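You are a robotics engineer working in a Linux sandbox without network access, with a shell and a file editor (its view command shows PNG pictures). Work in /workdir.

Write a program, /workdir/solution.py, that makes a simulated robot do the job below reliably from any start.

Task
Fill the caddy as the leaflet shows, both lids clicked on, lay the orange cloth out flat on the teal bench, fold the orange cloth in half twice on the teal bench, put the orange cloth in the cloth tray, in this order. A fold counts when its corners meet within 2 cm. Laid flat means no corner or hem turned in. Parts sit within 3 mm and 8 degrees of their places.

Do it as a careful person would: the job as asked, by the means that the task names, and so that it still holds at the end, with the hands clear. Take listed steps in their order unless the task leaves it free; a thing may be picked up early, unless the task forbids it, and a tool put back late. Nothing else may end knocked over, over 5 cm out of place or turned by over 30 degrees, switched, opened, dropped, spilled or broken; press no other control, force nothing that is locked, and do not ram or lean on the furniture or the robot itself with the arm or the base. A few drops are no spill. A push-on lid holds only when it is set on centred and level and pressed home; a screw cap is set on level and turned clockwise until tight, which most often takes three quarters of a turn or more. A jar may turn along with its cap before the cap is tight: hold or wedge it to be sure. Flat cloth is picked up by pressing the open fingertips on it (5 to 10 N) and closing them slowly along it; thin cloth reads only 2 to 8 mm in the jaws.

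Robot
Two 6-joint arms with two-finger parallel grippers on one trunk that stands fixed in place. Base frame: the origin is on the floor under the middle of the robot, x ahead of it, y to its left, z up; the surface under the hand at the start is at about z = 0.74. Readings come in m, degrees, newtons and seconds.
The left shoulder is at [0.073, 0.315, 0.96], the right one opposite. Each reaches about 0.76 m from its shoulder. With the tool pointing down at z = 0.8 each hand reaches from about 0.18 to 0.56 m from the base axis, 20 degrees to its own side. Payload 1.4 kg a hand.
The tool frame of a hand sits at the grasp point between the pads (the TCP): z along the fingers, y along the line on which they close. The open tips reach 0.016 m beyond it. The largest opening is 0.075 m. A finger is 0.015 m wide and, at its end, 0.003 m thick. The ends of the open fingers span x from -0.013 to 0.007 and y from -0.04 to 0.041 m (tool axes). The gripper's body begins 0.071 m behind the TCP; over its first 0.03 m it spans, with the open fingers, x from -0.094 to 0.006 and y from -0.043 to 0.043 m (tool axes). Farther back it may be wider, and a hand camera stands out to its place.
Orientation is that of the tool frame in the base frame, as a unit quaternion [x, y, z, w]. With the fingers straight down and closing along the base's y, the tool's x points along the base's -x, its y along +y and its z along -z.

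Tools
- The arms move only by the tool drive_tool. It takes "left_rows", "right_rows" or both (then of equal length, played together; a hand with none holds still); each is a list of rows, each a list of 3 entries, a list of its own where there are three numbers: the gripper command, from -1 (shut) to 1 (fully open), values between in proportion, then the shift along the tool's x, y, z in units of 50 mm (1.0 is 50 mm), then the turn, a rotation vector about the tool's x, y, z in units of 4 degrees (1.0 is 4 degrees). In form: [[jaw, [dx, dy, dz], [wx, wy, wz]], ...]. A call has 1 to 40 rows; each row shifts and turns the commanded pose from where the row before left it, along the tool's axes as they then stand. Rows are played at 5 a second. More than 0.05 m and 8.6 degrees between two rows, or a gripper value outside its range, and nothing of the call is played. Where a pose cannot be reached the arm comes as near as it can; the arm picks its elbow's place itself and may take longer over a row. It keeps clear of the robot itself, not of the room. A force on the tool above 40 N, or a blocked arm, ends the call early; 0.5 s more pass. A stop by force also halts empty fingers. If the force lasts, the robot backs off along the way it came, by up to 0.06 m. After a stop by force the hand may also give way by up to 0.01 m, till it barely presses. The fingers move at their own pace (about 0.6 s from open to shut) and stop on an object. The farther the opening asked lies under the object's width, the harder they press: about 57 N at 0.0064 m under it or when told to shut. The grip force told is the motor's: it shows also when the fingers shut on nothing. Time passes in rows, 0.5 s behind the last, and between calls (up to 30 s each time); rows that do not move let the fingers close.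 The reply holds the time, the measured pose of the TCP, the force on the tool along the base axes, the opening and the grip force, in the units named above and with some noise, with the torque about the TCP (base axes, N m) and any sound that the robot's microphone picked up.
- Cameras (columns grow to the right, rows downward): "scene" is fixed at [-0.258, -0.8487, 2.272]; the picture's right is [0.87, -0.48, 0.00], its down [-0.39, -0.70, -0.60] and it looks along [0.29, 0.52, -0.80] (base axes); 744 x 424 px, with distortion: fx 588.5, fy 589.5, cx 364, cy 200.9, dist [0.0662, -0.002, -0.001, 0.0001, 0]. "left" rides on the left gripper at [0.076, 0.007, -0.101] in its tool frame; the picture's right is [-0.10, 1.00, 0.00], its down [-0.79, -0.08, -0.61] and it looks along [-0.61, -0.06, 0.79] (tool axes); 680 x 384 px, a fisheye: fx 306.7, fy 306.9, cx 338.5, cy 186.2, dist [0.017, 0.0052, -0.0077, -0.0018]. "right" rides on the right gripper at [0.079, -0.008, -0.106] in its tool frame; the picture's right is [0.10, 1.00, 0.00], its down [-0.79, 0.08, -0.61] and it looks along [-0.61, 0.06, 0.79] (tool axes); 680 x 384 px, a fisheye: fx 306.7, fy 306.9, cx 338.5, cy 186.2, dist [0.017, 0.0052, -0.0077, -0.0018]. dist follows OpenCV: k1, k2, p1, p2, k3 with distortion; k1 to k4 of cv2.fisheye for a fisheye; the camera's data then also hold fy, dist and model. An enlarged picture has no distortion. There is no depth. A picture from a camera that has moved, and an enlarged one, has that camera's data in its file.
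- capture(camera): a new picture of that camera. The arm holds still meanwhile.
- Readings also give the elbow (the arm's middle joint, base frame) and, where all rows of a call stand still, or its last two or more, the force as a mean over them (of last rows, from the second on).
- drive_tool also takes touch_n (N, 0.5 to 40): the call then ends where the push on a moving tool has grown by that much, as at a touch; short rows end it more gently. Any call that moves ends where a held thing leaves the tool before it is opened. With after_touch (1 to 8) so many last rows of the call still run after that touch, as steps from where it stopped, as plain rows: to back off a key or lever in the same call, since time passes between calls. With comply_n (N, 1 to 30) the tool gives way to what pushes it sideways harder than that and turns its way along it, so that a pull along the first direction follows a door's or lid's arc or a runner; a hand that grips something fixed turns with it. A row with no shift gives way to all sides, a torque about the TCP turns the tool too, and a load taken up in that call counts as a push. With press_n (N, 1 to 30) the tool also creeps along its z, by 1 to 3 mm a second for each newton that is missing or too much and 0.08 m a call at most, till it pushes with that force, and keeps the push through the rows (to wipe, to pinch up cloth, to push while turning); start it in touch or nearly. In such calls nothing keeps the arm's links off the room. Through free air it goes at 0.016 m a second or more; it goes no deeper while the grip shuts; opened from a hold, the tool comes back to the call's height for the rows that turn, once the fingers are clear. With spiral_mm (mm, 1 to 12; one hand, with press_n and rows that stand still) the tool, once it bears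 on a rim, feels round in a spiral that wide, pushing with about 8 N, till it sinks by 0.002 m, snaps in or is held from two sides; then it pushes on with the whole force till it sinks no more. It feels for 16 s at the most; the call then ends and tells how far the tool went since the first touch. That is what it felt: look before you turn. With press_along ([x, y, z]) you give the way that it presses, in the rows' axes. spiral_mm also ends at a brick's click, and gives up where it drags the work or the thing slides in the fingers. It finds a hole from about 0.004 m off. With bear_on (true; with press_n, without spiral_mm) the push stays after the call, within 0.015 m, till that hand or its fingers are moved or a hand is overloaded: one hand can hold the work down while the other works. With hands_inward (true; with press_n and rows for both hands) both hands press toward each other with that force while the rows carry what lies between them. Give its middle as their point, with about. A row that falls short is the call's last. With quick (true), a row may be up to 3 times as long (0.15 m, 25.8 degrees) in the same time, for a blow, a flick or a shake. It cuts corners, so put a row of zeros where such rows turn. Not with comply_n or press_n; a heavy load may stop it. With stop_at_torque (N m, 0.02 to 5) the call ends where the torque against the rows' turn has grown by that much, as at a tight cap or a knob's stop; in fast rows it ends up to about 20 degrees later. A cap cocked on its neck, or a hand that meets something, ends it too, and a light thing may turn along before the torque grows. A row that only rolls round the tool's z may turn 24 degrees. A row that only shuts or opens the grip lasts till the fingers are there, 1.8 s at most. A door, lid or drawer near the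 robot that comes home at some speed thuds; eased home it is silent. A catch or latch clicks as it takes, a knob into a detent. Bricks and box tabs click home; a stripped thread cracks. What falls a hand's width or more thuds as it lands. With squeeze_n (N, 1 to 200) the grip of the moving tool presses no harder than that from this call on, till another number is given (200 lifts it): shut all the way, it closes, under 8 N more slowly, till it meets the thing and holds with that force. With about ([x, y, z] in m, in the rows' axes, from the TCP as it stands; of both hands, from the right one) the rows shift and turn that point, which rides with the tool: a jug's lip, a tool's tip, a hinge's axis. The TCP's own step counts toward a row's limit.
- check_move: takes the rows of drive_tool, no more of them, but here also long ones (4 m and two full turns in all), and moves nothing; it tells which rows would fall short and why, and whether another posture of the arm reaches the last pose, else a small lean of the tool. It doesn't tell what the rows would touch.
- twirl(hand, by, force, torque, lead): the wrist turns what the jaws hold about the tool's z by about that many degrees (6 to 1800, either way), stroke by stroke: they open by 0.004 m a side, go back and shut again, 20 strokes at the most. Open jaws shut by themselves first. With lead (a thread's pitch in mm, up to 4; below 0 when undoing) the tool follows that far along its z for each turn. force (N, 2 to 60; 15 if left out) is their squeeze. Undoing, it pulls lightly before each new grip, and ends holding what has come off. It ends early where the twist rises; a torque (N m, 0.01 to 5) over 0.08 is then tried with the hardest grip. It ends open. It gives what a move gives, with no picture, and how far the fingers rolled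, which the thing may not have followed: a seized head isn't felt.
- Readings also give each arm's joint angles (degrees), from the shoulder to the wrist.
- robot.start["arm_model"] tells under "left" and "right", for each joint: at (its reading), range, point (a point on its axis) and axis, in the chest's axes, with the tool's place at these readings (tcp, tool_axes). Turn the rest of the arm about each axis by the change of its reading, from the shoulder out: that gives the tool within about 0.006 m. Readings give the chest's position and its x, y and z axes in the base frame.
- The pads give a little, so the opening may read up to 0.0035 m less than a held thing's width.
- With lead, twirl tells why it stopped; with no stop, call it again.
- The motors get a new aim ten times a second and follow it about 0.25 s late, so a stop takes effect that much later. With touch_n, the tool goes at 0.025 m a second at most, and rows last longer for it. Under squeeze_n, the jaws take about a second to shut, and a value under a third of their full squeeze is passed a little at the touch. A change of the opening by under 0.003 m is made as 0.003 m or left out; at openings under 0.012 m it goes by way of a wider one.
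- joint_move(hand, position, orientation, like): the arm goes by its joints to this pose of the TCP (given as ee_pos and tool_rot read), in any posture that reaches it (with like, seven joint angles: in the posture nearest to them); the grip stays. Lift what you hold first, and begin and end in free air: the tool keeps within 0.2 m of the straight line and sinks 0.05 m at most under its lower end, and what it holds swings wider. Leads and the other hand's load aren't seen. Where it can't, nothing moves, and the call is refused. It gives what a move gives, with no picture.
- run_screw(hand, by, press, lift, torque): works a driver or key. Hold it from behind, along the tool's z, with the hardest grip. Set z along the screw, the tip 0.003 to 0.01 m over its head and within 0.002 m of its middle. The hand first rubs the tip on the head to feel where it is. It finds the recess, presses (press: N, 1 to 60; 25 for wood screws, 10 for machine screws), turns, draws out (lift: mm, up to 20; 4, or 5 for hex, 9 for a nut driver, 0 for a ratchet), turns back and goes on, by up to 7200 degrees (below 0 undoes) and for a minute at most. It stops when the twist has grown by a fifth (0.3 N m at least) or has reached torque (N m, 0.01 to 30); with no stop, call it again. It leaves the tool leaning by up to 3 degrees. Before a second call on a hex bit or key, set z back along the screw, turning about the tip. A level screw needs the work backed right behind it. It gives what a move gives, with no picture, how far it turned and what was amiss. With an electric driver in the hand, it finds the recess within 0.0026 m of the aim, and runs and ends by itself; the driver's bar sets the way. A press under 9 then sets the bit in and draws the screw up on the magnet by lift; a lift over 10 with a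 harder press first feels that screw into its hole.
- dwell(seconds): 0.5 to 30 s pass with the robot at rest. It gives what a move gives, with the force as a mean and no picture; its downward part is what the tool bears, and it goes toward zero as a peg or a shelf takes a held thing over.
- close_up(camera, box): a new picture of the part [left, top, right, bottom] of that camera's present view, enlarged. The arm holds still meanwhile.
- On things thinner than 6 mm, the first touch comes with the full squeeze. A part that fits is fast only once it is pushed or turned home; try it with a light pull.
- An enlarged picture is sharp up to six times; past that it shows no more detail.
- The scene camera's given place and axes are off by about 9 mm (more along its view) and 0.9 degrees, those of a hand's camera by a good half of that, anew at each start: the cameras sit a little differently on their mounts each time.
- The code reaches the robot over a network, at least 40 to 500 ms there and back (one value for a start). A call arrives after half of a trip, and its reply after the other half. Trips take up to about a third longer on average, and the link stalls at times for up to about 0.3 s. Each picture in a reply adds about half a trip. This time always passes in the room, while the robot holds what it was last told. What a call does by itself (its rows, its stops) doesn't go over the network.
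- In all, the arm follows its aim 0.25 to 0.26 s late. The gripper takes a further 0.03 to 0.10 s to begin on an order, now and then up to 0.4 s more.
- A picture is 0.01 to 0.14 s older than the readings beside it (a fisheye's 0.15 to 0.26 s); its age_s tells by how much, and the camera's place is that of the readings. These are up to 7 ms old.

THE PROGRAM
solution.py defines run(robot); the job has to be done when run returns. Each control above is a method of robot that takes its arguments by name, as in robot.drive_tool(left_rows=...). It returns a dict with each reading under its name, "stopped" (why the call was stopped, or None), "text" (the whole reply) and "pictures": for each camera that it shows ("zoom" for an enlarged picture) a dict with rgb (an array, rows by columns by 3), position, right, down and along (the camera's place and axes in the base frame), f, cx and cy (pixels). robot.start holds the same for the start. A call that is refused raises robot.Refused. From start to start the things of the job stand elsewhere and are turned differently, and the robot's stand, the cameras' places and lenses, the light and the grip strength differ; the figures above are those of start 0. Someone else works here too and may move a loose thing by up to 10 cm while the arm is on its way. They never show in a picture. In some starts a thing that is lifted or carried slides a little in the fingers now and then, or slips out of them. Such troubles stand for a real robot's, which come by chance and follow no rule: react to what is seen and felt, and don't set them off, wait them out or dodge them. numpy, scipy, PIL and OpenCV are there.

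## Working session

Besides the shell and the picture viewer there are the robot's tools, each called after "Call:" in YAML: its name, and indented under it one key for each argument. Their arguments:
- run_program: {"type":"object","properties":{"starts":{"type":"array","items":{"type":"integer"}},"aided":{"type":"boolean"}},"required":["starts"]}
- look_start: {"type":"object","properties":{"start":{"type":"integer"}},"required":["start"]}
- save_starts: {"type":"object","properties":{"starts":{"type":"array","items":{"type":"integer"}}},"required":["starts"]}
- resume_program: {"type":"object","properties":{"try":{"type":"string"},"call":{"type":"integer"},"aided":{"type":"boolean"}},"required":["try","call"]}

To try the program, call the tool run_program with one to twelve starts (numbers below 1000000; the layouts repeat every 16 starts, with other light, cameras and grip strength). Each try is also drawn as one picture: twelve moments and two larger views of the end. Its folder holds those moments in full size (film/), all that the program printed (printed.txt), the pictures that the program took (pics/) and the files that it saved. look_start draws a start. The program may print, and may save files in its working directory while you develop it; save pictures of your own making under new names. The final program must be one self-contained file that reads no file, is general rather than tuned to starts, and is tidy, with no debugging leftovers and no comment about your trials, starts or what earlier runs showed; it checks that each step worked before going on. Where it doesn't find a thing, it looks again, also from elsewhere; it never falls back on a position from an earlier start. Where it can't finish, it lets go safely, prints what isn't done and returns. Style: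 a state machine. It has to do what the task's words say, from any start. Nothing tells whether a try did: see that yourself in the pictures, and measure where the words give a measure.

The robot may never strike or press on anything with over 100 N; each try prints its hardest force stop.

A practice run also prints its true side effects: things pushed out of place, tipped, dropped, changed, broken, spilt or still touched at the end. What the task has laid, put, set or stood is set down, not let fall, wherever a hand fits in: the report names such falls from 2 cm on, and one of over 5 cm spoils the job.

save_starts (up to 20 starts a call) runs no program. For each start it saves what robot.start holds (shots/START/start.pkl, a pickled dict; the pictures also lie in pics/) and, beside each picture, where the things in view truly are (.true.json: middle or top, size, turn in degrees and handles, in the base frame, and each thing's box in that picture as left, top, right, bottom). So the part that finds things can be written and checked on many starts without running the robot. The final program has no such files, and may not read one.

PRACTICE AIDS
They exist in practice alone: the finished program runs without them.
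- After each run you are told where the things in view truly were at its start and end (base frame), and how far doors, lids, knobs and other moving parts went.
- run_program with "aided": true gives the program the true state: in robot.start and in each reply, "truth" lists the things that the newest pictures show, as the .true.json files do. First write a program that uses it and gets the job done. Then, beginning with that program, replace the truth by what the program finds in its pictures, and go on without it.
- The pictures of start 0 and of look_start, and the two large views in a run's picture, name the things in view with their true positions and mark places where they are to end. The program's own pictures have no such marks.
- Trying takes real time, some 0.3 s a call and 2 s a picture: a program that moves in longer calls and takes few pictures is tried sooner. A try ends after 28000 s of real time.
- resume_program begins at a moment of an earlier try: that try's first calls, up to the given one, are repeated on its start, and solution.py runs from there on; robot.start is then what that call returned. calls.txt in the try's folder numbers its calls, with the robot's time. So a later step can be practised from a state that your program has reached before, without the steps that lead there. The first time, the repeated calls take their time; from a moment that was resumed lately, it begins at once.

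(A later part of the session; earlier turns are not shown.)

```bash
cd /workdir; ls runs/094_start0 runs/094_start0/pics runs/094_start0/film; cat dev/pp.py; cat dev/fv.py
```

```text
runs/094_start0:
calls.txt
ck139.pkl
ck158.pkl
film
film.png
log.pkl
pics
printed.txt
say.txt
solution.py

runs/094_start0/film:
00_251s.png
01_264s.png
02_264s.png
03_283s.png
04_283s.png
05_299s.png
06_299s.png
07_318s.png
08_318s.png
09_337s.png
10_337s.png
11_352s.png

runs/094_start0/pics:
153_right.json
153_right.png
171_left.json
171_left.png
174_left.json
174_left.png
179_left.json
179_left.png
182_left.json
182_left.png
188_left.json
188_left.png
189_right.json
189_right.png
191_left.json
191_left.png
192_right.json
192_right.png
import sys,cv2,numpy as np,glob
"""pp.py RUN_START px cols n n n : raw pictures by file number"""
d=glob.glob('/workdir/runs/%s*'%sys.argv[1])[0]; W=int(sys.argv[2]); k=int(sys.argv[3]); H=int(W*.565); ims=[]
for n in sys.argv[4:]:
    im=cv2.imread(glob.glob(d+'/pics/%03d_*.png'%int(n))[0]); s=min(W/im.shape[1],H/im.shape[0]); im=cv2.resize(im,None,fx=s,fy=s,interpolation=cv2.INTER_AREA); o=np.zeros((H,W,3),np.uint8); o[:im.shape[0],:im.shape[1]]=im[:H,:W]; cv2.putText(o,n,(4,14),0,.5,(0,255,255),1); ims.append(o)
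ims+=[ims[0]*0]*(-len(ims)%k); cv2.imwrite('/workdir/v/a.png',np.vstack([np.hstack(ims[i:i+k]) for i in range(0,len(ims),k)]))
from show import *
import sys,os
W=int(sys.argv[2]); ims=[]; tags=sys.argv[3].split(',')
for run in map(int,sys.argv[1].split(',')):
  for d in sorted(glob.glob('/workdir/runs/%03d_start*'%run),key=lambda s:int(s.split('start')[1])):
    s=d.split('start')[1]
    if len(sys.argv)>4 and s not in sys.argv[4].split(','): continue
    LOG,calls,P=load(run,s)
    for e in LOG:
        if e[0]=='see' and any(e[2].startswith(t) for t in tags):
            n=e[1]; c=(e[4].min(0)+e[4].max(0))/2; h=.19 if np.ptp(e[4],axis=0).max()>.24 else .13; pl=Plan(c-h,c+h,2*h/W); ps=[P[k] for k in range(n-4,n+1) if k in P and P[k].tool.p[2]>.88]
            vs=[p.read(p.rgb,pl.pixels(p,.742)) for p in ps]; w=[p.read(p.clear,pl.pixels(p,.742))>.99 for p in ps]; im=vs[0]
            for i,v in zip(vs[1:],w[1:]): im=np.where(v[...,None],i,im)
            im=np.uint8(im)[...,::-1].copy()
            for i,q in enumerate(e[5]): u=pl.index(q); cv2.circle(im,(int(u[1]),int(u[0])),3,[(255,0,0),(0,255,0),(0,0,0),(255,255,255)][i],1)
            im=im[::-1,::-1][:W,:W].copy(); cv2.putText(im,f'{s} {e[2]} {n}',(3,12),0,.42,(0,255,255),1); ims.append(im)
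k=int(os.environ.get("N",1400//W)); ims+=[ims[0]*0]*(-len(ims)%k); cv2.imwrite('/workdir/v/a.png',np.vstack([np.hstack(ims[i:i+k]) for i in range(0,len(ims),k)]))
```

View /workdir/runs/094_start0/film.png

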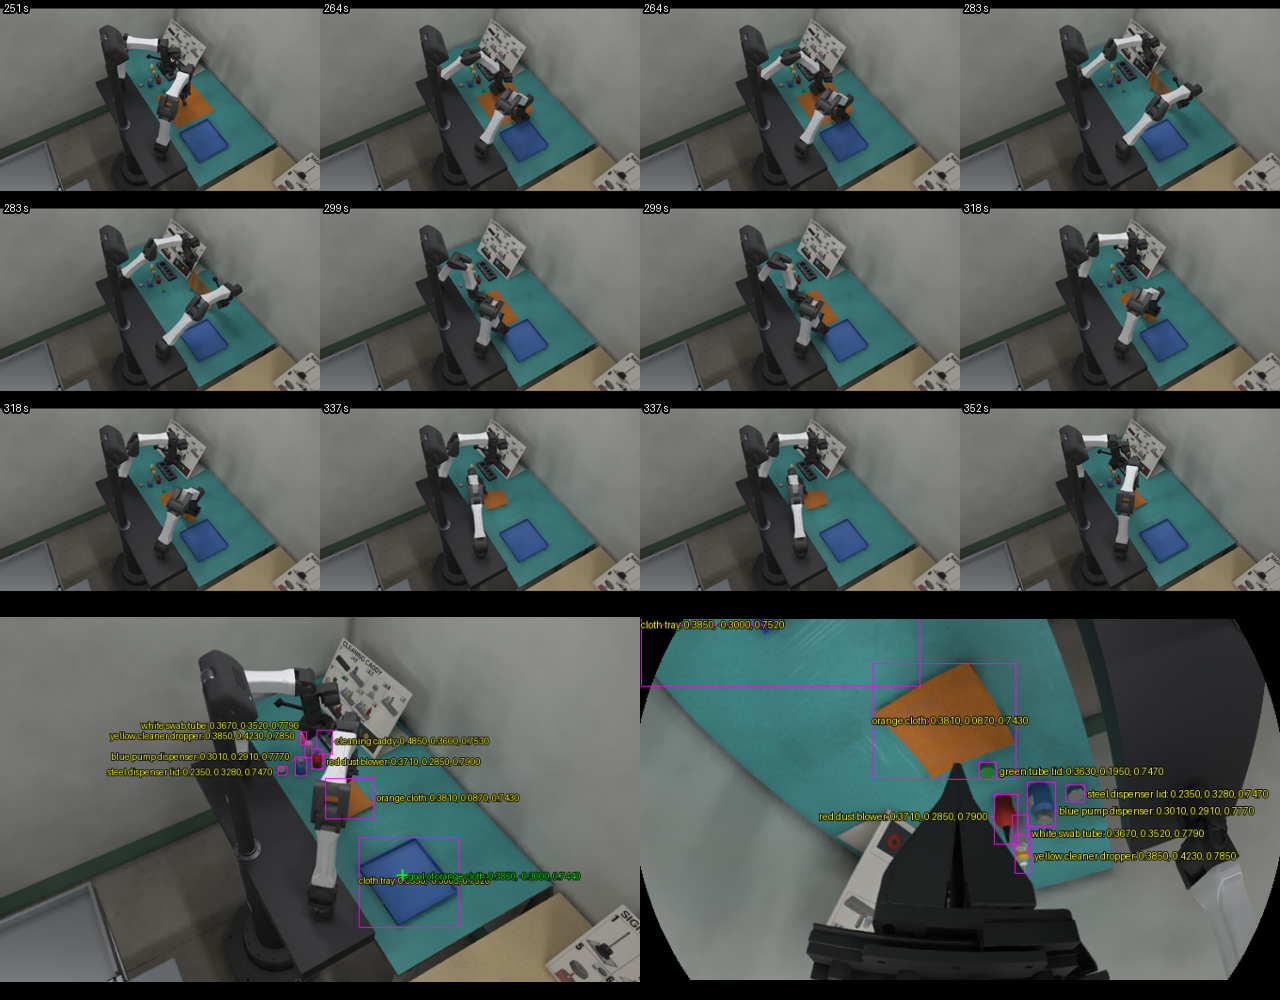

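```bash
cd /workdir; python3 - <<'E'
import cv2,numpy as np
ims=[]
for r in ('094','095','096'):
    import glob
    fs=sorted(glob.glob(f'runs/{r}_start0/pics/*.png'))
    row=[]
    for f in (fs[-4],fs[-3]):
        im=cv2.imread(f); hsv=cv2.cvtColor(im,cv2.COLOR_BGR2HSV); m=(hsv[...,0]>6)&(hsv[...,0]<20)&(hsv[...,1]>130)
        n,l,s,c=cv2.connectedComponentsWithStats(np.uint8(m)); k=1+s[1:,4].argmax(); x,y=c[k].astype(int)
        p=cv2.copyMakeBorder(im,100,100,100,100,cv2.BORDER_CONSTANT)[y+100-85:y+100+85,x+100-100:x+100+100]
        p=cv2.resize(p,None,fx=2.2,fy=2.2,interpolation=cv2.INTER_CUBIC); row.append(p)
    ims.append(np.vstack(row))
cv2.imwrite('v/a.png',np.hstack(ims))
E
```

```text
(no output)
```

View /workdir/v/a.png

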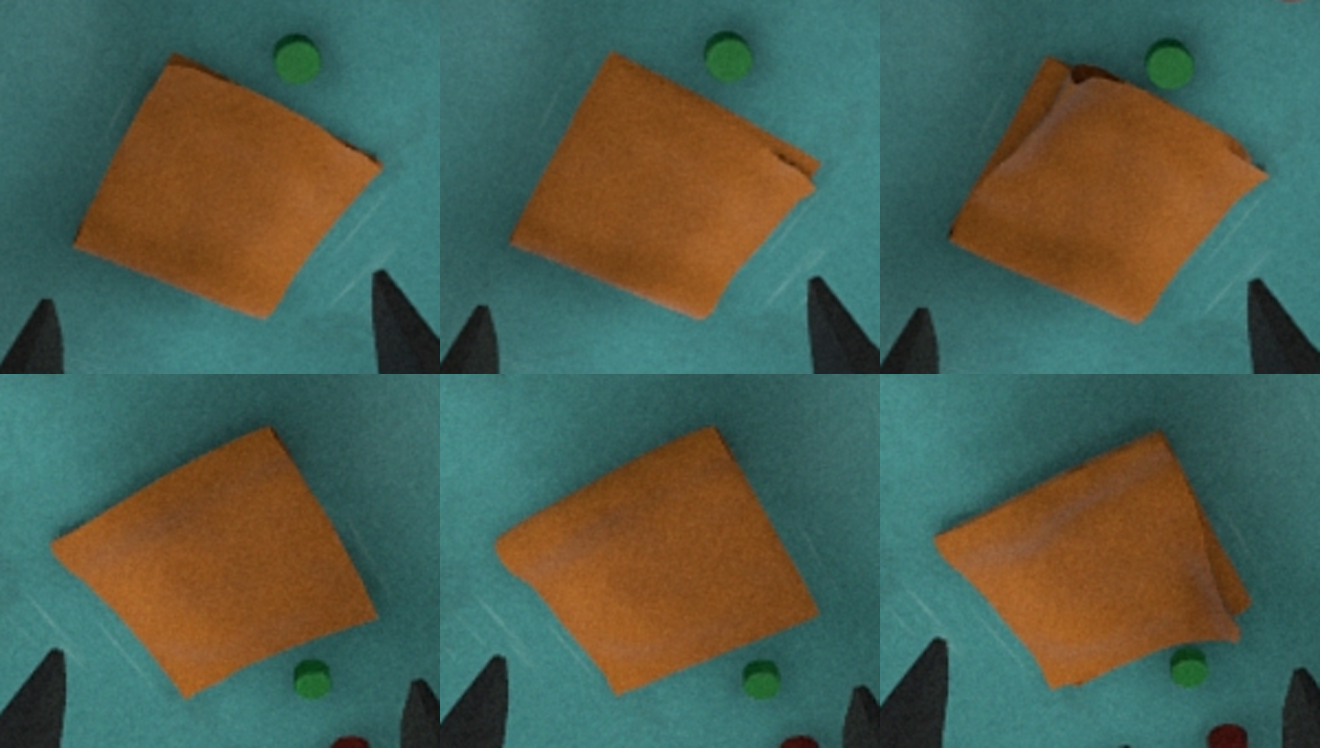

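```bash
cd /workdir; python3 dev/pp.py 094 560 2 171 174 179 182; cp v/a.png v/b.png; ls runs/095_start0/pics/*.png | xargs -n1 basename | tr '\n' ' '
```

```text
153_right.png 171_left.png 174_left.png 179_left.png 181_left.png 187_left.png 189_right.png 191_left.png 192_right.png 
```

View /workdir/v/b.png

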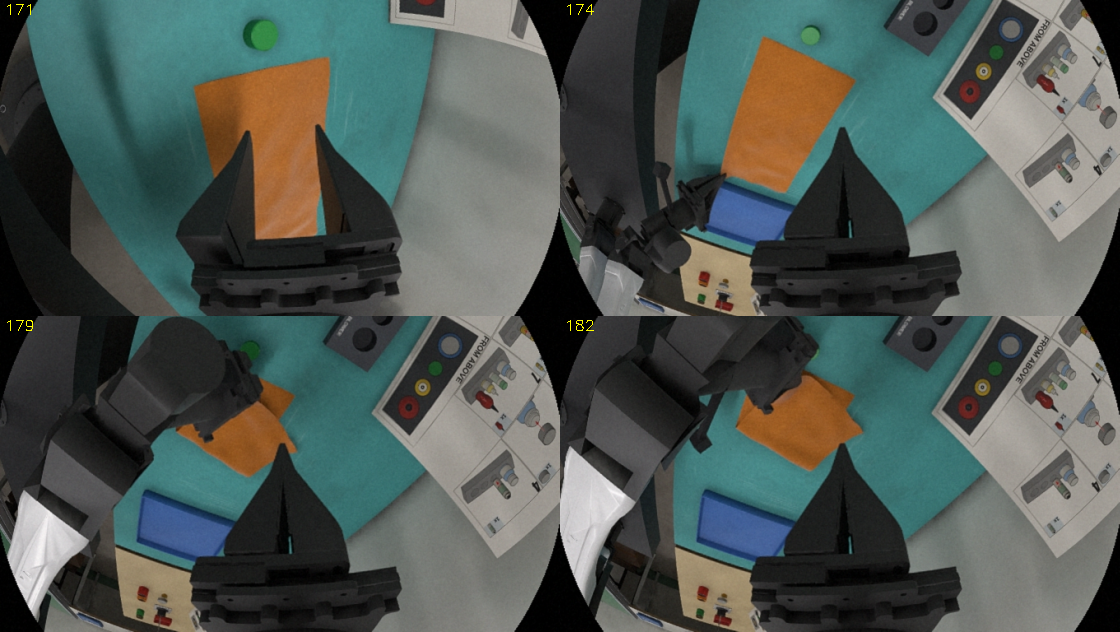

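```bash
cd /workdir/src; cat p0_head.py p1_arm.py
```

```text
"""Fill the cleaning caddy, then flatten the cloth, fold it twice and put it in the tray."""
import itertools
import re
from collections import namedtuple
from contextlib import suppress

import cv2
import numpy as np
from scipy.linalg import block_diag
from scipy.ndimage import gaussian_filter1d
from scipy.spatial.transform import Rotation

BENCH_Z = 0.74
HANDS = ("left", "right")
OPEN = 0.075
TIP = 0.015
UP = np.array([0.0, 0.0, 1.0])


class Trouble(Exception):
    """A step did not work; the state machine decides whether to try again."""


# ------------------------------------------------------------------ geometry

Pose = namedtuple("Pose", "p R")
Stance = namedtuple("Stance", "tip yaw lean roll", defaults=(0.0, 0.0))


def vec(*parts):
    return np.hstack(parts).astype(float)


def norm(v):
    return np.linalg.norm(v, axis=-1)


def unit(v):
    v = np.asarray(v, float)
    return v / (norm(v)[..., None] + 1e-12)


def dot(a, b):
    return (a * b).sum(-1)


def cross(a, b):
    return a[..., [1, 2, 0]] * b[..., [2, 0, 1]] - a[..., [2, 0, 1]] * b[..., [1, 2, 0]]


def spun(axis, angle, v):
    """Vectors turned about unit axes."""
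    cos, sin = np.cos(angle)[..., None], np.sin(angle)[..., None]
    return v * cos + cross(axis, v) * sin + axis * dot(axis, v)[..., None] * (1 - cos)


def turn(rotvec):
    return cv2.Rodrigues(np.asarray(rotvec, float))[0]


def turn_of(matrix):
    return Rotation.from_matrix(matrix).as_rotvec()


def squared_up(matrix):
    u, _, v = np.linalg.svd(matrix)
    return u @ v


def angle_about(axis, a, b):
    return np.arctan2(dot(axis, cross(a, b)), dot(a, b) - dot(a, axis) * dot(b, axis))


def wrapped(angle):
    return (angle + np.pi) % (2 * np.pi) - np.pi


def heading(v):
    return np.degrees(np.arctan2(v[1], v[0]))


def towards(degrees):
    angle = np.radians(degrees)
    return np.stack([np.cos(angle), np.sin(angle), 0 * angle], -1)


def on_bench(xy):
    xy = np.asarray(xy)[..., :2]
    return np.concatenate([xy, np.full_like(xy[..., :1], BENCH_Z)], -1)


def pointing(yaw=0.0, lean=0.0, roll=0.0):
    """Tool axes: the camera looks along yaw; the fingers lean that way, and roll to its left."""
    yaw, lean, roll = np.broadcast_arrays(yaw, lean, roll)
    across, down = (spun(towards(yaw), np.radians(roll), v) for v in (towards(yaw + 90), -UP))
    along = spun(across, -np.radians(lean), down)
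    return np.stack([cross(across, along), across, along], -1)


def tipped(tip, yaw, lean, roll=0.0):
    """The tool's pose with the lowest edge of its fingertips at a point."""
    rot, edge = pointing(yaw, lean, roll), 0.006 * np.clip(np.asarray(lean) / 10, -1, 1)
    return Pose(tip - rot[..., 2] * TIP - rot[..., 0] * edge[..., None], rot)


def stance_of(pose):
    _, across, along = pose.R.T
    yaw = heading(cross(across, UP))
    lean, roll = np.degrees(np.arcsin(np.clip([along @ towards(yaw), across[2]], -1, 1)))
    return Stance(pose.p - tipped(0, yaw, lean, roll).p, yaw, lean, roll)


def stacked(poses):
    return Pose(*map(np.array, zip(*poses)))


def picked(poses, which):
    return Pose(poses.p[which], poses.R[which])


def shifted(pose, by):
    return Pose(pose.p + by, pose.R)


def between(a, b, part):
    return Pose(a.p + (b.p - a.p) * part, a.R @ turn(turn_of(a.R.T @ b.R) * part))


def to_world(pose, points):
    return pose.p + np.asarray(points) @ pose.R.T


def carried(poses, points):
    """Where each of several poses takes the same points."""
    return poses.p[..., None, :] + points @ np.swapaxes(poses.R, -1, -2)


def to_local(pose, points):
    return (np.asarray(points) - pose.p) @ pose.R



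def joint(outer, inner):
    """A pose that is given in the axes of another."""
    return Pose(to_world(outer, inner.p), outer.R @ inner.R)


def relative(outer, pose):
    return Pose(to_local(outer, pose.p), outer.R.T @ pose.R)


def upright(point):
    return Pose(point, np.eye(3))

# ---------------------------------------------------------------------- arms

JOINTS = [0, 1, 3, 4, 5, 6]
LIMIT_MARGIN = np.radians(3.0)
HAND_MASS_CENTRE = np.array([-0.04, 0.0, -0.12])
STIFFNESS = np.array([80.0, 80.0, 80.0, 10.0, 10.0, 10.0])
BACKMOST_SHOULDER = np.radians(-26)
LEAST_BEND = np.radians(15)
RUN_UP = np.radians([0.4, 1.3, 1.8, 1.8, 1.0, 1.0])
HAND_BALLS = np.array([(0, 0, 0), (-0.044, 0.035, -0.08), (-0.044, -0.035, -0.08), (-0.044, 0, -0.166),
                       (0.078, 0, -0.115)])
BALL_RADII = np.array([0.025, 0.054, 0.054, 0.078, 0.05, 0.075, 0.07, 0.075, 0.082])
PLATFORM_EDGE = np.array([0.16, 0.87])


def apart(first, second):
    """The gap between two arms, given the middles of their balls."""
    return (norm(first[..., None, :] - second[..., None, :, :]) - BALL_RADII - BALL_RADII[:, None]).min((-1, -2))


class Chain:
    """Kinematics of one arm: a turret, three parallel pitch joints and a two-axis wrist."""

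    def __init__(self, model, chest):
        self.at = np.radians(model["at"])[JOINTS]
        self.low, self.high = np.radians(model["range"])[JOINTS].T
        self.points = np.array(model["point"])[JOINTS] + chest
        self.axes = unit(np.array(model["axis"])[JOINTS])
        self.tool = Pose(np.array(model["tcp"]) + chest, squared_up(np.array(model["tool_axes"]).T))
        self.wrist = self.points[5] + self.axes[5] * ((self.points[4] - self.points[5]) @ self.axes[5])
        self.radial = cross(self.axes[1], UP)
        self.base = self.points[0]
        self.upper, self.fore = (self._in_plane(link) for link in np.diff(self.points[1:4], axis=0))
        self.low[1:3] = BACKMOST_SHOULDER, self.at[2] - np.angle(self.fore / self.upper) + LEAST_BEND

    def frames(self, q):
        """The tool's pose, and a point on and the direction of each joint's axis."""
        rot, shift, points, axes = np.eye(3), np.zeros(3), [], []
        for point, axis, angle in zip(self.points, self.axes, q - self.at):
            points.append(rot @ point + shift)
            axes.append(rot @ axis)
            step = turn(axis * angle)
            shift, rot = shift + rot @ (point - step @ point), rot @ step
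        return Pose(rot @ self.tool.p + shift, rot @ self.tool.R), np.array(points), np.array(axes)

    def forward(self, q):
        return self.frames(q)[0]

    def jacobian(self, q, at=None):
        pose, points, axes = self.frames(q)
        return np.vstack([np.cross(axes, (pose.p if at is None else at) - points).T, axes.T])

    def _in_plane(self, v):
        return v[..., 2] + 1j * dot(v, self.radial)

    def links(self, q):
        """Where the elbow and the forearm's end are, for one or many sets of joint angles."""
        swing, first, second = np.moveaxis(q - self.at, -1, 0)[:3]
        elbow = spun(self.axes[1], first, self.points[2] - self.points[1]) + self.points[1] - self.base
        end = spun(self.axes[1], first + second, self.points[3] - self.points[2]) + elbow
        return [self.base + spun(self.axes[0], swing, point) for point in (elbow, end)]

    def inverse(self, pose):
        """Elbow-up joint angles for one or many poses; beyond reach the elbow comes out straight."""
        pitch_axis, tool = self.axes[1], self.tool
        wrist = pose.p + pose.R @ to_local(tool, self.wrist) - self.base
        swing = angle_about(UP, self.radial, wrist)
        wrist, back, along = (spun(UP, -swing, v) for v in (wrist, pose.R[..., 0], pose.R[..., 2]))
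        tilt_axis = np.sign(self.axes[4] @ cross(pitch_axis, tool.R[:, 2])) * unit(cross(pitch_axis, along))
        pitch = angle_about(pitch_axis, self.axes[4], tilt_axis)
        link, tool_back, tool_along, roll_axis = (spun(pitch_axis, pitch, v) for v in (
            self.points[3] - self.wrist, tool.R[:, 0], tool.R[:, 2], self.axes[5]))
        span = self._in_plane(self.base + wrist + link - self.points[1])
        cosine = (abs(self.upper) ** 2 + abs(span) ** 2 - abs(self.fore) ** 2) / (2 * abs(self.upper) * abs(span))
        elbow = abs(self.upper) * span / abs(span) * np.exp(-1j * np.arccos(np.clip(cosine, -1, 1)))
        first, second = np.angle(elbow / self.upper), np.angle((span - elbow) / self.fore)
        tilt = angle_about(tilt_axis, tool_along, along)
        roll = angle_about(spun(tilt_axis, tilt, roll_axis), spun(tilt_axis, tilt, tool_back), back)
        q = self.at + np.stack([swing * self.axes[0][2], first, second - first, pitch - second, tilt, roll], -1)
        middle = (self.low + self.high) / 2
        return middle + wrapped(q - middle)

    def room(self, q):
        return np.minimum(q - self.low, self.high - q).min(-1)

    def refine(self, q, pose, spread=0.001):
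        """Joint angles near q that fit a read pose."""
        for _ in range(2):
            now, jac = self.forward(q), self.jacobian(q)
            weight = 1 / vec([1e-4] * 3, [spread] * 3)
            miss = vec(pose.p - now.p, turn_of(pose.R @ now.R.T)) * weight
            jac = jac * weight[:, None]
            q = q + np.linalg.solve(jac.T @ jac + np.eye(6) / 0.001 ** 2, jac.T @ miss)
        return q


class Arm:
    """One arm: its readings, the pose it was last told, its friction and its calibration."""

    strictness = 1.0

    def __init__(self, name, start):
        self.name = name
        self.chain = Chain(start["arm_model"][name], np.array(start["chest position"]))
        self.q = self.chain.at.copy()
        self.told = self.chain.tool
        self.jaw = self.width = start[name + "_width"]
        self.force = np.zeros(3)
        self.squeeze = 0.0
        self.drag = np.radians([[0.35, 1.1, 0.8, 0.8, 0.8, 0.8]]) * [[-1], [1]]
        self.way = np.zeros(6)
        self.astray = False
        self.errors = np.zeros(13)
        camera = Picture(start["pictures"][name]).pose
        self.mount = Pose(to_local(self.chain.tool, camera.p), self.chain.tool.R.T @ camera.R)

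    def read(self, reply):
        name = self.name
        if name + "_ee_pos" not in reply:
            return
        pose = Pose(np.array(reply[name + "_ee_pos"]), Rotation.from_quat(reply[name + "_tool_rot"]).as_matrix())
        self.q = self.chain.refine(np.radians(reply[name + "_joint angles"])[JOINTS], pose)
        self.width = reply[name + "_width"]
        self.squeeze = reply[name + "_finger_force"]
        self.force = np.array(reply.get(name + "_mean force", reply[name + "_force"]))

    def error_basis(self, q, pose):
        """How the joints' true angles depend on their errors: offsets, the elbow's sag and the turret's scale."""
        chain = self.chain
        lever = pose.p + pose.R @ HAND_MASS_CENTRE - chain.links(q)[0]
        basis = np.tile(np.eye(6, 8), q.shape[:-1] + (1, 1))
        basis[..., 2, 6] = dot(cross(lever, -UP), spun(chain.axes[0], q[..., 0] - chain.at[0], chain.axes[2]))
        basis[..., 0, 7] = q[..., 0]
        return basis

    def true_pose(self, q, errors):
        """The errors are eight of the joints, then the shift and the tilt of the arm's foot."""
        tool = self.chain.forward(q + self.error_basis(q, self.chain.forward(q)) @ errors[:8])
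        foot, tilt = self.chain.base, turn(vec(errors[11:], 0))
        return Pose(foot + errors[8:11] + tilt @ (tool.p - foot), tilt @ tool.R)

    def error_jacobian(self, q):
        pose = self.chain.forward(q)
        swivel = np.cross(np.eye(3), pose.p - self.chain.base).T
        foot = np.block([[np.eye(3), swivel], [np.zeros((3, 3)), np.eye(3)]])
        return np.hstack([self.chain.jacobian(q) @ self.error_basis(q, pose), foot[:, :5]])

    @property
    def pose(self):
        return self.true_pose(self.q, self.errors)

    @property
    def stance(self):
        return stance_of(self.pose)

    @property
    def laden(self):
        return self.width > self.jaw + 0.0008 and self.jaw < 0.001

    def solve(self, pose):
        """The readings at which the tool truly has a pose, or each of many."""
        foot, tilt = self.chain.base, turn(vec(self.errors[11:], 0))
        pose = Pose(foot + (pose.p - foot - self.errors[8:11]) @ tilt, tilt.T @ pose.R)
        q = self.chain.inverse(pose)
        return q - self.error_basis(q, pose) @ self.errors[:8]

    def reaches(self, pose, margin=LIMIT_MARGIN):
        return self.chain.room(self.solve(pose)) >= margin

    def balls(self, pose):
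        """The middles of balls that enclose hand and forearm."""
        elbow, end = (point[..., None, :] for point in self.chain.links(self.solve(pose)))
        return np.concatenate([carried(pose, HAND_BALLS), end + (elbow - end) * [[0], [0.28], [0.56], [0.85]]], -2)

    def comfortable(self, pose, sag=0.0):
        """Whether poses are well in reach and, even if commanded that much lower, clear of the robot's platform."""
        beyond = np.maximum(self.balls(pose)[..., ::2] - PLATFORM_EDGE - [0, sag], 0)
        return self.reaches(pose, 2 * LIMIT_MARGIN) & np.all(norm(beyond) > BALL_RADII - 0.005, -1)

    def joints_for(self, pose):
        if not self.reaches(pose, 0.0):
            raise Trouble(f"the {self.name} hand cannot reach {np.round(pose.p, 3)}")
        return self.solve(pose)

    @property
    def lag(self):
        return self.chain.refine(self.chain.inverse(self.told), self.told) - self.q

    def commands(self, path, share=1.0):
        """Joint commands that lead each moving joint by its friction."""
        lead, before, out = self.lag.clip(*self.drag), self.q, []
        for q in path:
            moving = np.abs(q - before) > np.radians(0.025)
            way = np.sign(q - before)
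            drag = np.where(way > 0, self.drag[1], self.drag[0])
            lead = np.where(moving, drag * share, lead)
            self.way = np.where(moving, way, self.way)
            before = np.where(moving, q, before)
            out.append(q + lead if self.chain.room(q + lead) > 0 else q)
        return out

    def effort(self, q, force, point=(0, 0, TIP)):
        """The lead of the joints that makes a point of the tool push with a force."""
        return self.chain.jacobian(q, to_world(self.chain.forward(q), point))[:3].T @ force / STIFFNESS

    def learn(self, before):
        """Take the lag of the joints that have just slid as their friction."""
        lag = self.lag
        for joint, moved in enumerate(self.q - before):
            if moved * self.way[joint] > np.radians(0.08) and abs(lag[joint]) < np.radians(3):
                side = int(moved > 0)
                gain = 0.8 if abs(moved) < np.radians(3) else 0.3
                self.drag[side, joint] += gain * (lag[joint] - self.drag[side, joint])
        self.drag.sort(axis=0)


class Motion:
    """Moves the arms in true coordinates and takes pictures."""

    def __init__(self, robot):
        self.robot = robot
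        self.arms = {name: Arm(name, robot.start) for name in HANDS}
        self.reply, self.snaps = robot.start, 0

    def call(self, control, **arguments):
        try:
            reply = getattr(self.robot, control)(**arguments)
        except self.robot.Refused as refusal:
            raise Trouble(f"{control} was refused: {refusal}") from refusal
        for arm in self.arms.values():
            arm.read(reply)
        self.reply = reply
        self.snaps += bool(re.search(r"heard:.*(snap|click)", reply["text"]))
        return reply

    def play(self, tracks, **options):
        """Play lists of (commanded pose, opening), one for each arm. True if all of it ran."""
        count = max(len(track) for track in tracks.values())
        tracks = {arm: [(arm.told, arm.jaw)] + track + track[-1:] * (count - len(track))
                  for arm, track in tracks.items()}
        steps = {arm: [track[0]] for arm, track in tracks.items()}
        for i in range(count):
            pairs = {arm: track[i:i + 2] for arm, track in tracks.items()}
            size = max(max(norm(b.p - a.p) / 0.049, norm(turn_of(a.R.T @ b.R)) / np.radians(8.4))
                       for (a, _), (b, _) in pairs.values())
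            parts = int(size) + 1
            for arm, ((a, _), (b, jaw)) in pairs.items():
                steps[arm] += [(between(a, b, (k + 1) / parts), jaw) for k in range(parts)]
        total = len(next(iter(steps.values()))) - 1
        return all(self._drive({arm: track[i:i + 41] for arm, track in steps.items()}, options)
                   for i in range(0, total, 40))

    def _drive(self, tracks, options):
        rows = {arm.name + "_rows": [[float(np.clip(2 * jaw / OPEN - 1, -1, 1)),
                                      (to_local(a, b.p) / 0.05).round(7).tolist(),
                                      (np.degrees(turn_of(a.R.T @ b.R)) / 4).round(7).tolist()]
                                     for (a, _), (b, jaw) in zip(track, track[1:])]
                for arm, track in tracks.items()}
        reply = self.call("drive_tool", **rows, **options)
        cut = reply["stopped"] or "out of reach" in reply["text"]
        row = re.search(r"row (\d+)", reply["stopped"] or reply["text"]) if cut else None
        for arm, track in tracks.items():
            last = min(int(row.group(1)), len(track) - 1) if row else len(track) - 1
            arm.told, arm.jaw = track[last]
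            if "row's line" in reply["text"]:
                along = unit(arm.told.p - track[last - 1][0].p)
                arm.told = shifted(arm.told, along * ((arm.chain.forward(arm.q).p - arm.told.p) @ along))
            elif cut:
                arm.told = between(track[last - 1][0], arm.told, 0.5)
            arm.astray |= bool(cut)
        if "now the measured one" in reply["text"]:
            for arm in self.arms.values():
                arm.told, arm.astray = arm.chain.forward(arm.q), False
        return not cut

    def follow(self, paths, jaws=None, share=1.0, rest=0, press=0.0, **options):
        """Take the arms through lists of joint readings, one a row, with the fingertips pressing down so hard."""
        tracks, befores = {}, {}
        for arm, path in paths.items():
            self.regain(arm)
            jaw = arm.jaw if jaws is None else jaws
            track = [(arm.chain.forward(q + arm.effort(q, -press * UP)), jaw) for q in arm.commands(path, share)]
            tracks[arm], befores[arm] = track + track[-1:] * rest, arm.q
        done = self.play(tracks, **options)
        if done and not press:
            for arm, before in befores.items():
                arm.learn(before)
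        return done

    @staticmethod
    def paces(length, step):
        """Parts of a way, one a row, that start and end gently."""
        count = int(np.ceil(length / step)) or 1
        weights = np.minimum(np.minimum(np.arange(1, count + 3), np.arange(count + 2, 0, -1)), 3.0)
        if count < 3:
            weights = np.ones(count)
        return np.cumsum(weights) / weights.sum()

    def through(self, ways, step, **options):
        """Move at an even pace through lists of joint readings, equally many for each arm."""
        knots = {arm: np.array([arm.q, *way]) for arm, way in ways.items()}
        lengths = [np.maximum(norm(np.diff([arm.chain.forward(q).p for q in way], axis=0)),
                              0.25 * np.abs(np.diff(way, axis=0)).max(1)) for arm, way in knots.items()]
        marks = vec(0, np.cumsum(np.max(lengths, 0) + 1e-6))
        parts = self.paces(marks[-1], step) * marks[-1]
        return self.follow({arm: np.column_stack([np.interp(parts, marks, joint) for joint in way.T])
                            for arm, way in knots.items()}, **options)

    def straight(self, goals, step=0.02, **options):
        """Move the tools along straight lines, cutting past what is out of reach on the way."""
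        ways = {}
        for arm, goal in goals.items():
            poses = [between(arm.pose, goal, part) for part in np.arange(1, 8) / 8]
            way = np.array([arm.q, *map(arm.solve, poses), arm.joints_for(goal)])
            known = np.flatnonzero(vec(1, arm.chain.room(way[1:]) >= 0))
            ways[arm] = np.column_stack([np.interp(range(1, 9), known, joint) for joint in way[known].T])
        return self.through(ways, step, **options)

    def settle(self, goals, within=0.0005, tries=5, point=np.zeros(3)):
        """Creep on until a point of each tool is where the goals have it."""
        for _ in range(tries):
            paths = {}
            for arm, goal in goals.items():
                now = arm.pose
                if (norm(to_world(now, point) - to_world(goal, point)) > within
                        or norm(turn_of(goal.R @ now.R.T)) > np.radians(0.2) + within * 8):
                    paths[arm] = [arm.joints_for(goal)]
            if not paths or not self.follow(paths, share=0.95, rest=1):
                return

    def edge_in(self, arm, goal, onward, point, tries):
        """Come to a pose with each joint sliding as it will when the tool goes on from there, so that friction repeats."""
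        self.regain(arm)
        q = arm.joints_for(goal)
        way = arm.solve(shifted(goal, onward)) - q
        side, joints = (way > 0).astype(int), np.arange(6)
        start = q - np.sign(way) * np.maximum(np.abs(way), RUN_UP)
        for _ in range(tries):
            lead = arm.drag[side, joints]
            back = start + arm.drag[1 - side, joints]
            knots = arm.q + arm.lag, back, back, start + lead, q + lead + 0.15 * (start - q), q + lead, q + lead
            parts = int(4 + norm(arm.pose.p - goal.p) / 0.01), 2, 2, 6, 3, 1
            path = np.vstack([np.linspace(a, b, count + 1)[1:] for a, b, count in zip(knots, knots[1:], parts)])
            if not self.play({arm: [(arm.chain.forward(command), arm.jaw) for command in path]}):
                raise Trouble(f"a move was stopped: {self.reply['stopped'] or 'out of reach'}")
            arm.drag[side, joints] += 0.7 * (arm.lag - lead)
            miss = to_world(arm.pose, point) - to_world(goal, point)
            if norm(miss * [1, 1, 0.3]) < 0.0007:
                break

    def go_on(self, arm, shift, step):
        """Move on the way that the joints are sliding, with the same lead."""
        lead, pose = arm.lag, arm.pose
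        return self.play({arm: [(arm.chain.forward(arm.solve(shifted(pose, shift * part)) + lead), arm.jaw)
                                for part in self.paces(norm(shift), step)]})

    def regain(self, arm):
        """In free air, make sure of the commanded pose after a call that was cut short."""
        if arm.astray:
            now, arm.astray = arm.chain.forward(arm.q), False
            with suppress(Trouble):
                self.call("joint_move", hand=arm.name, position=now.p.tolist(),
                          orientation=Rotation.from_matrix(now.R).as_quat().tolist())
                arm.told = now

    def push(self, loads, point=(0, 0, TIP), rows=3, **options):
        """Lead each tool from where it stands so that a point of it presses with a force."""
        return self.play({arm: [(arm.chain.forward(arm.q + arm.lag + arm.effort(arm.q, force, point) * share), arm.jaw)
                                for share in np.arange(1, rows + 1) / rows] for arm, force in loads.items()}, **options)

    def grip(self, arms, opening, rows=1, drift=np.zeros(3), **options):
        """Open or shut the fingers, evenly over some rows, while the hands drift."""
        return self.play({arm: [(shifted(arm.told, drift * part), arm.jaw + (opening - arm.jaw) * part)
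                                for part in np.arange(1, rows + 1) / rows] for arm in arms}, **options)

    def picture(self, camera, box=None):
        if box is None:
            return Picture(self.call("capture", camera=camera)["pictures"][camera])
        return Picture(self.call("close_up", camera=camera, box=[int(v) for v in box])["pictures"]["zoom"])
```

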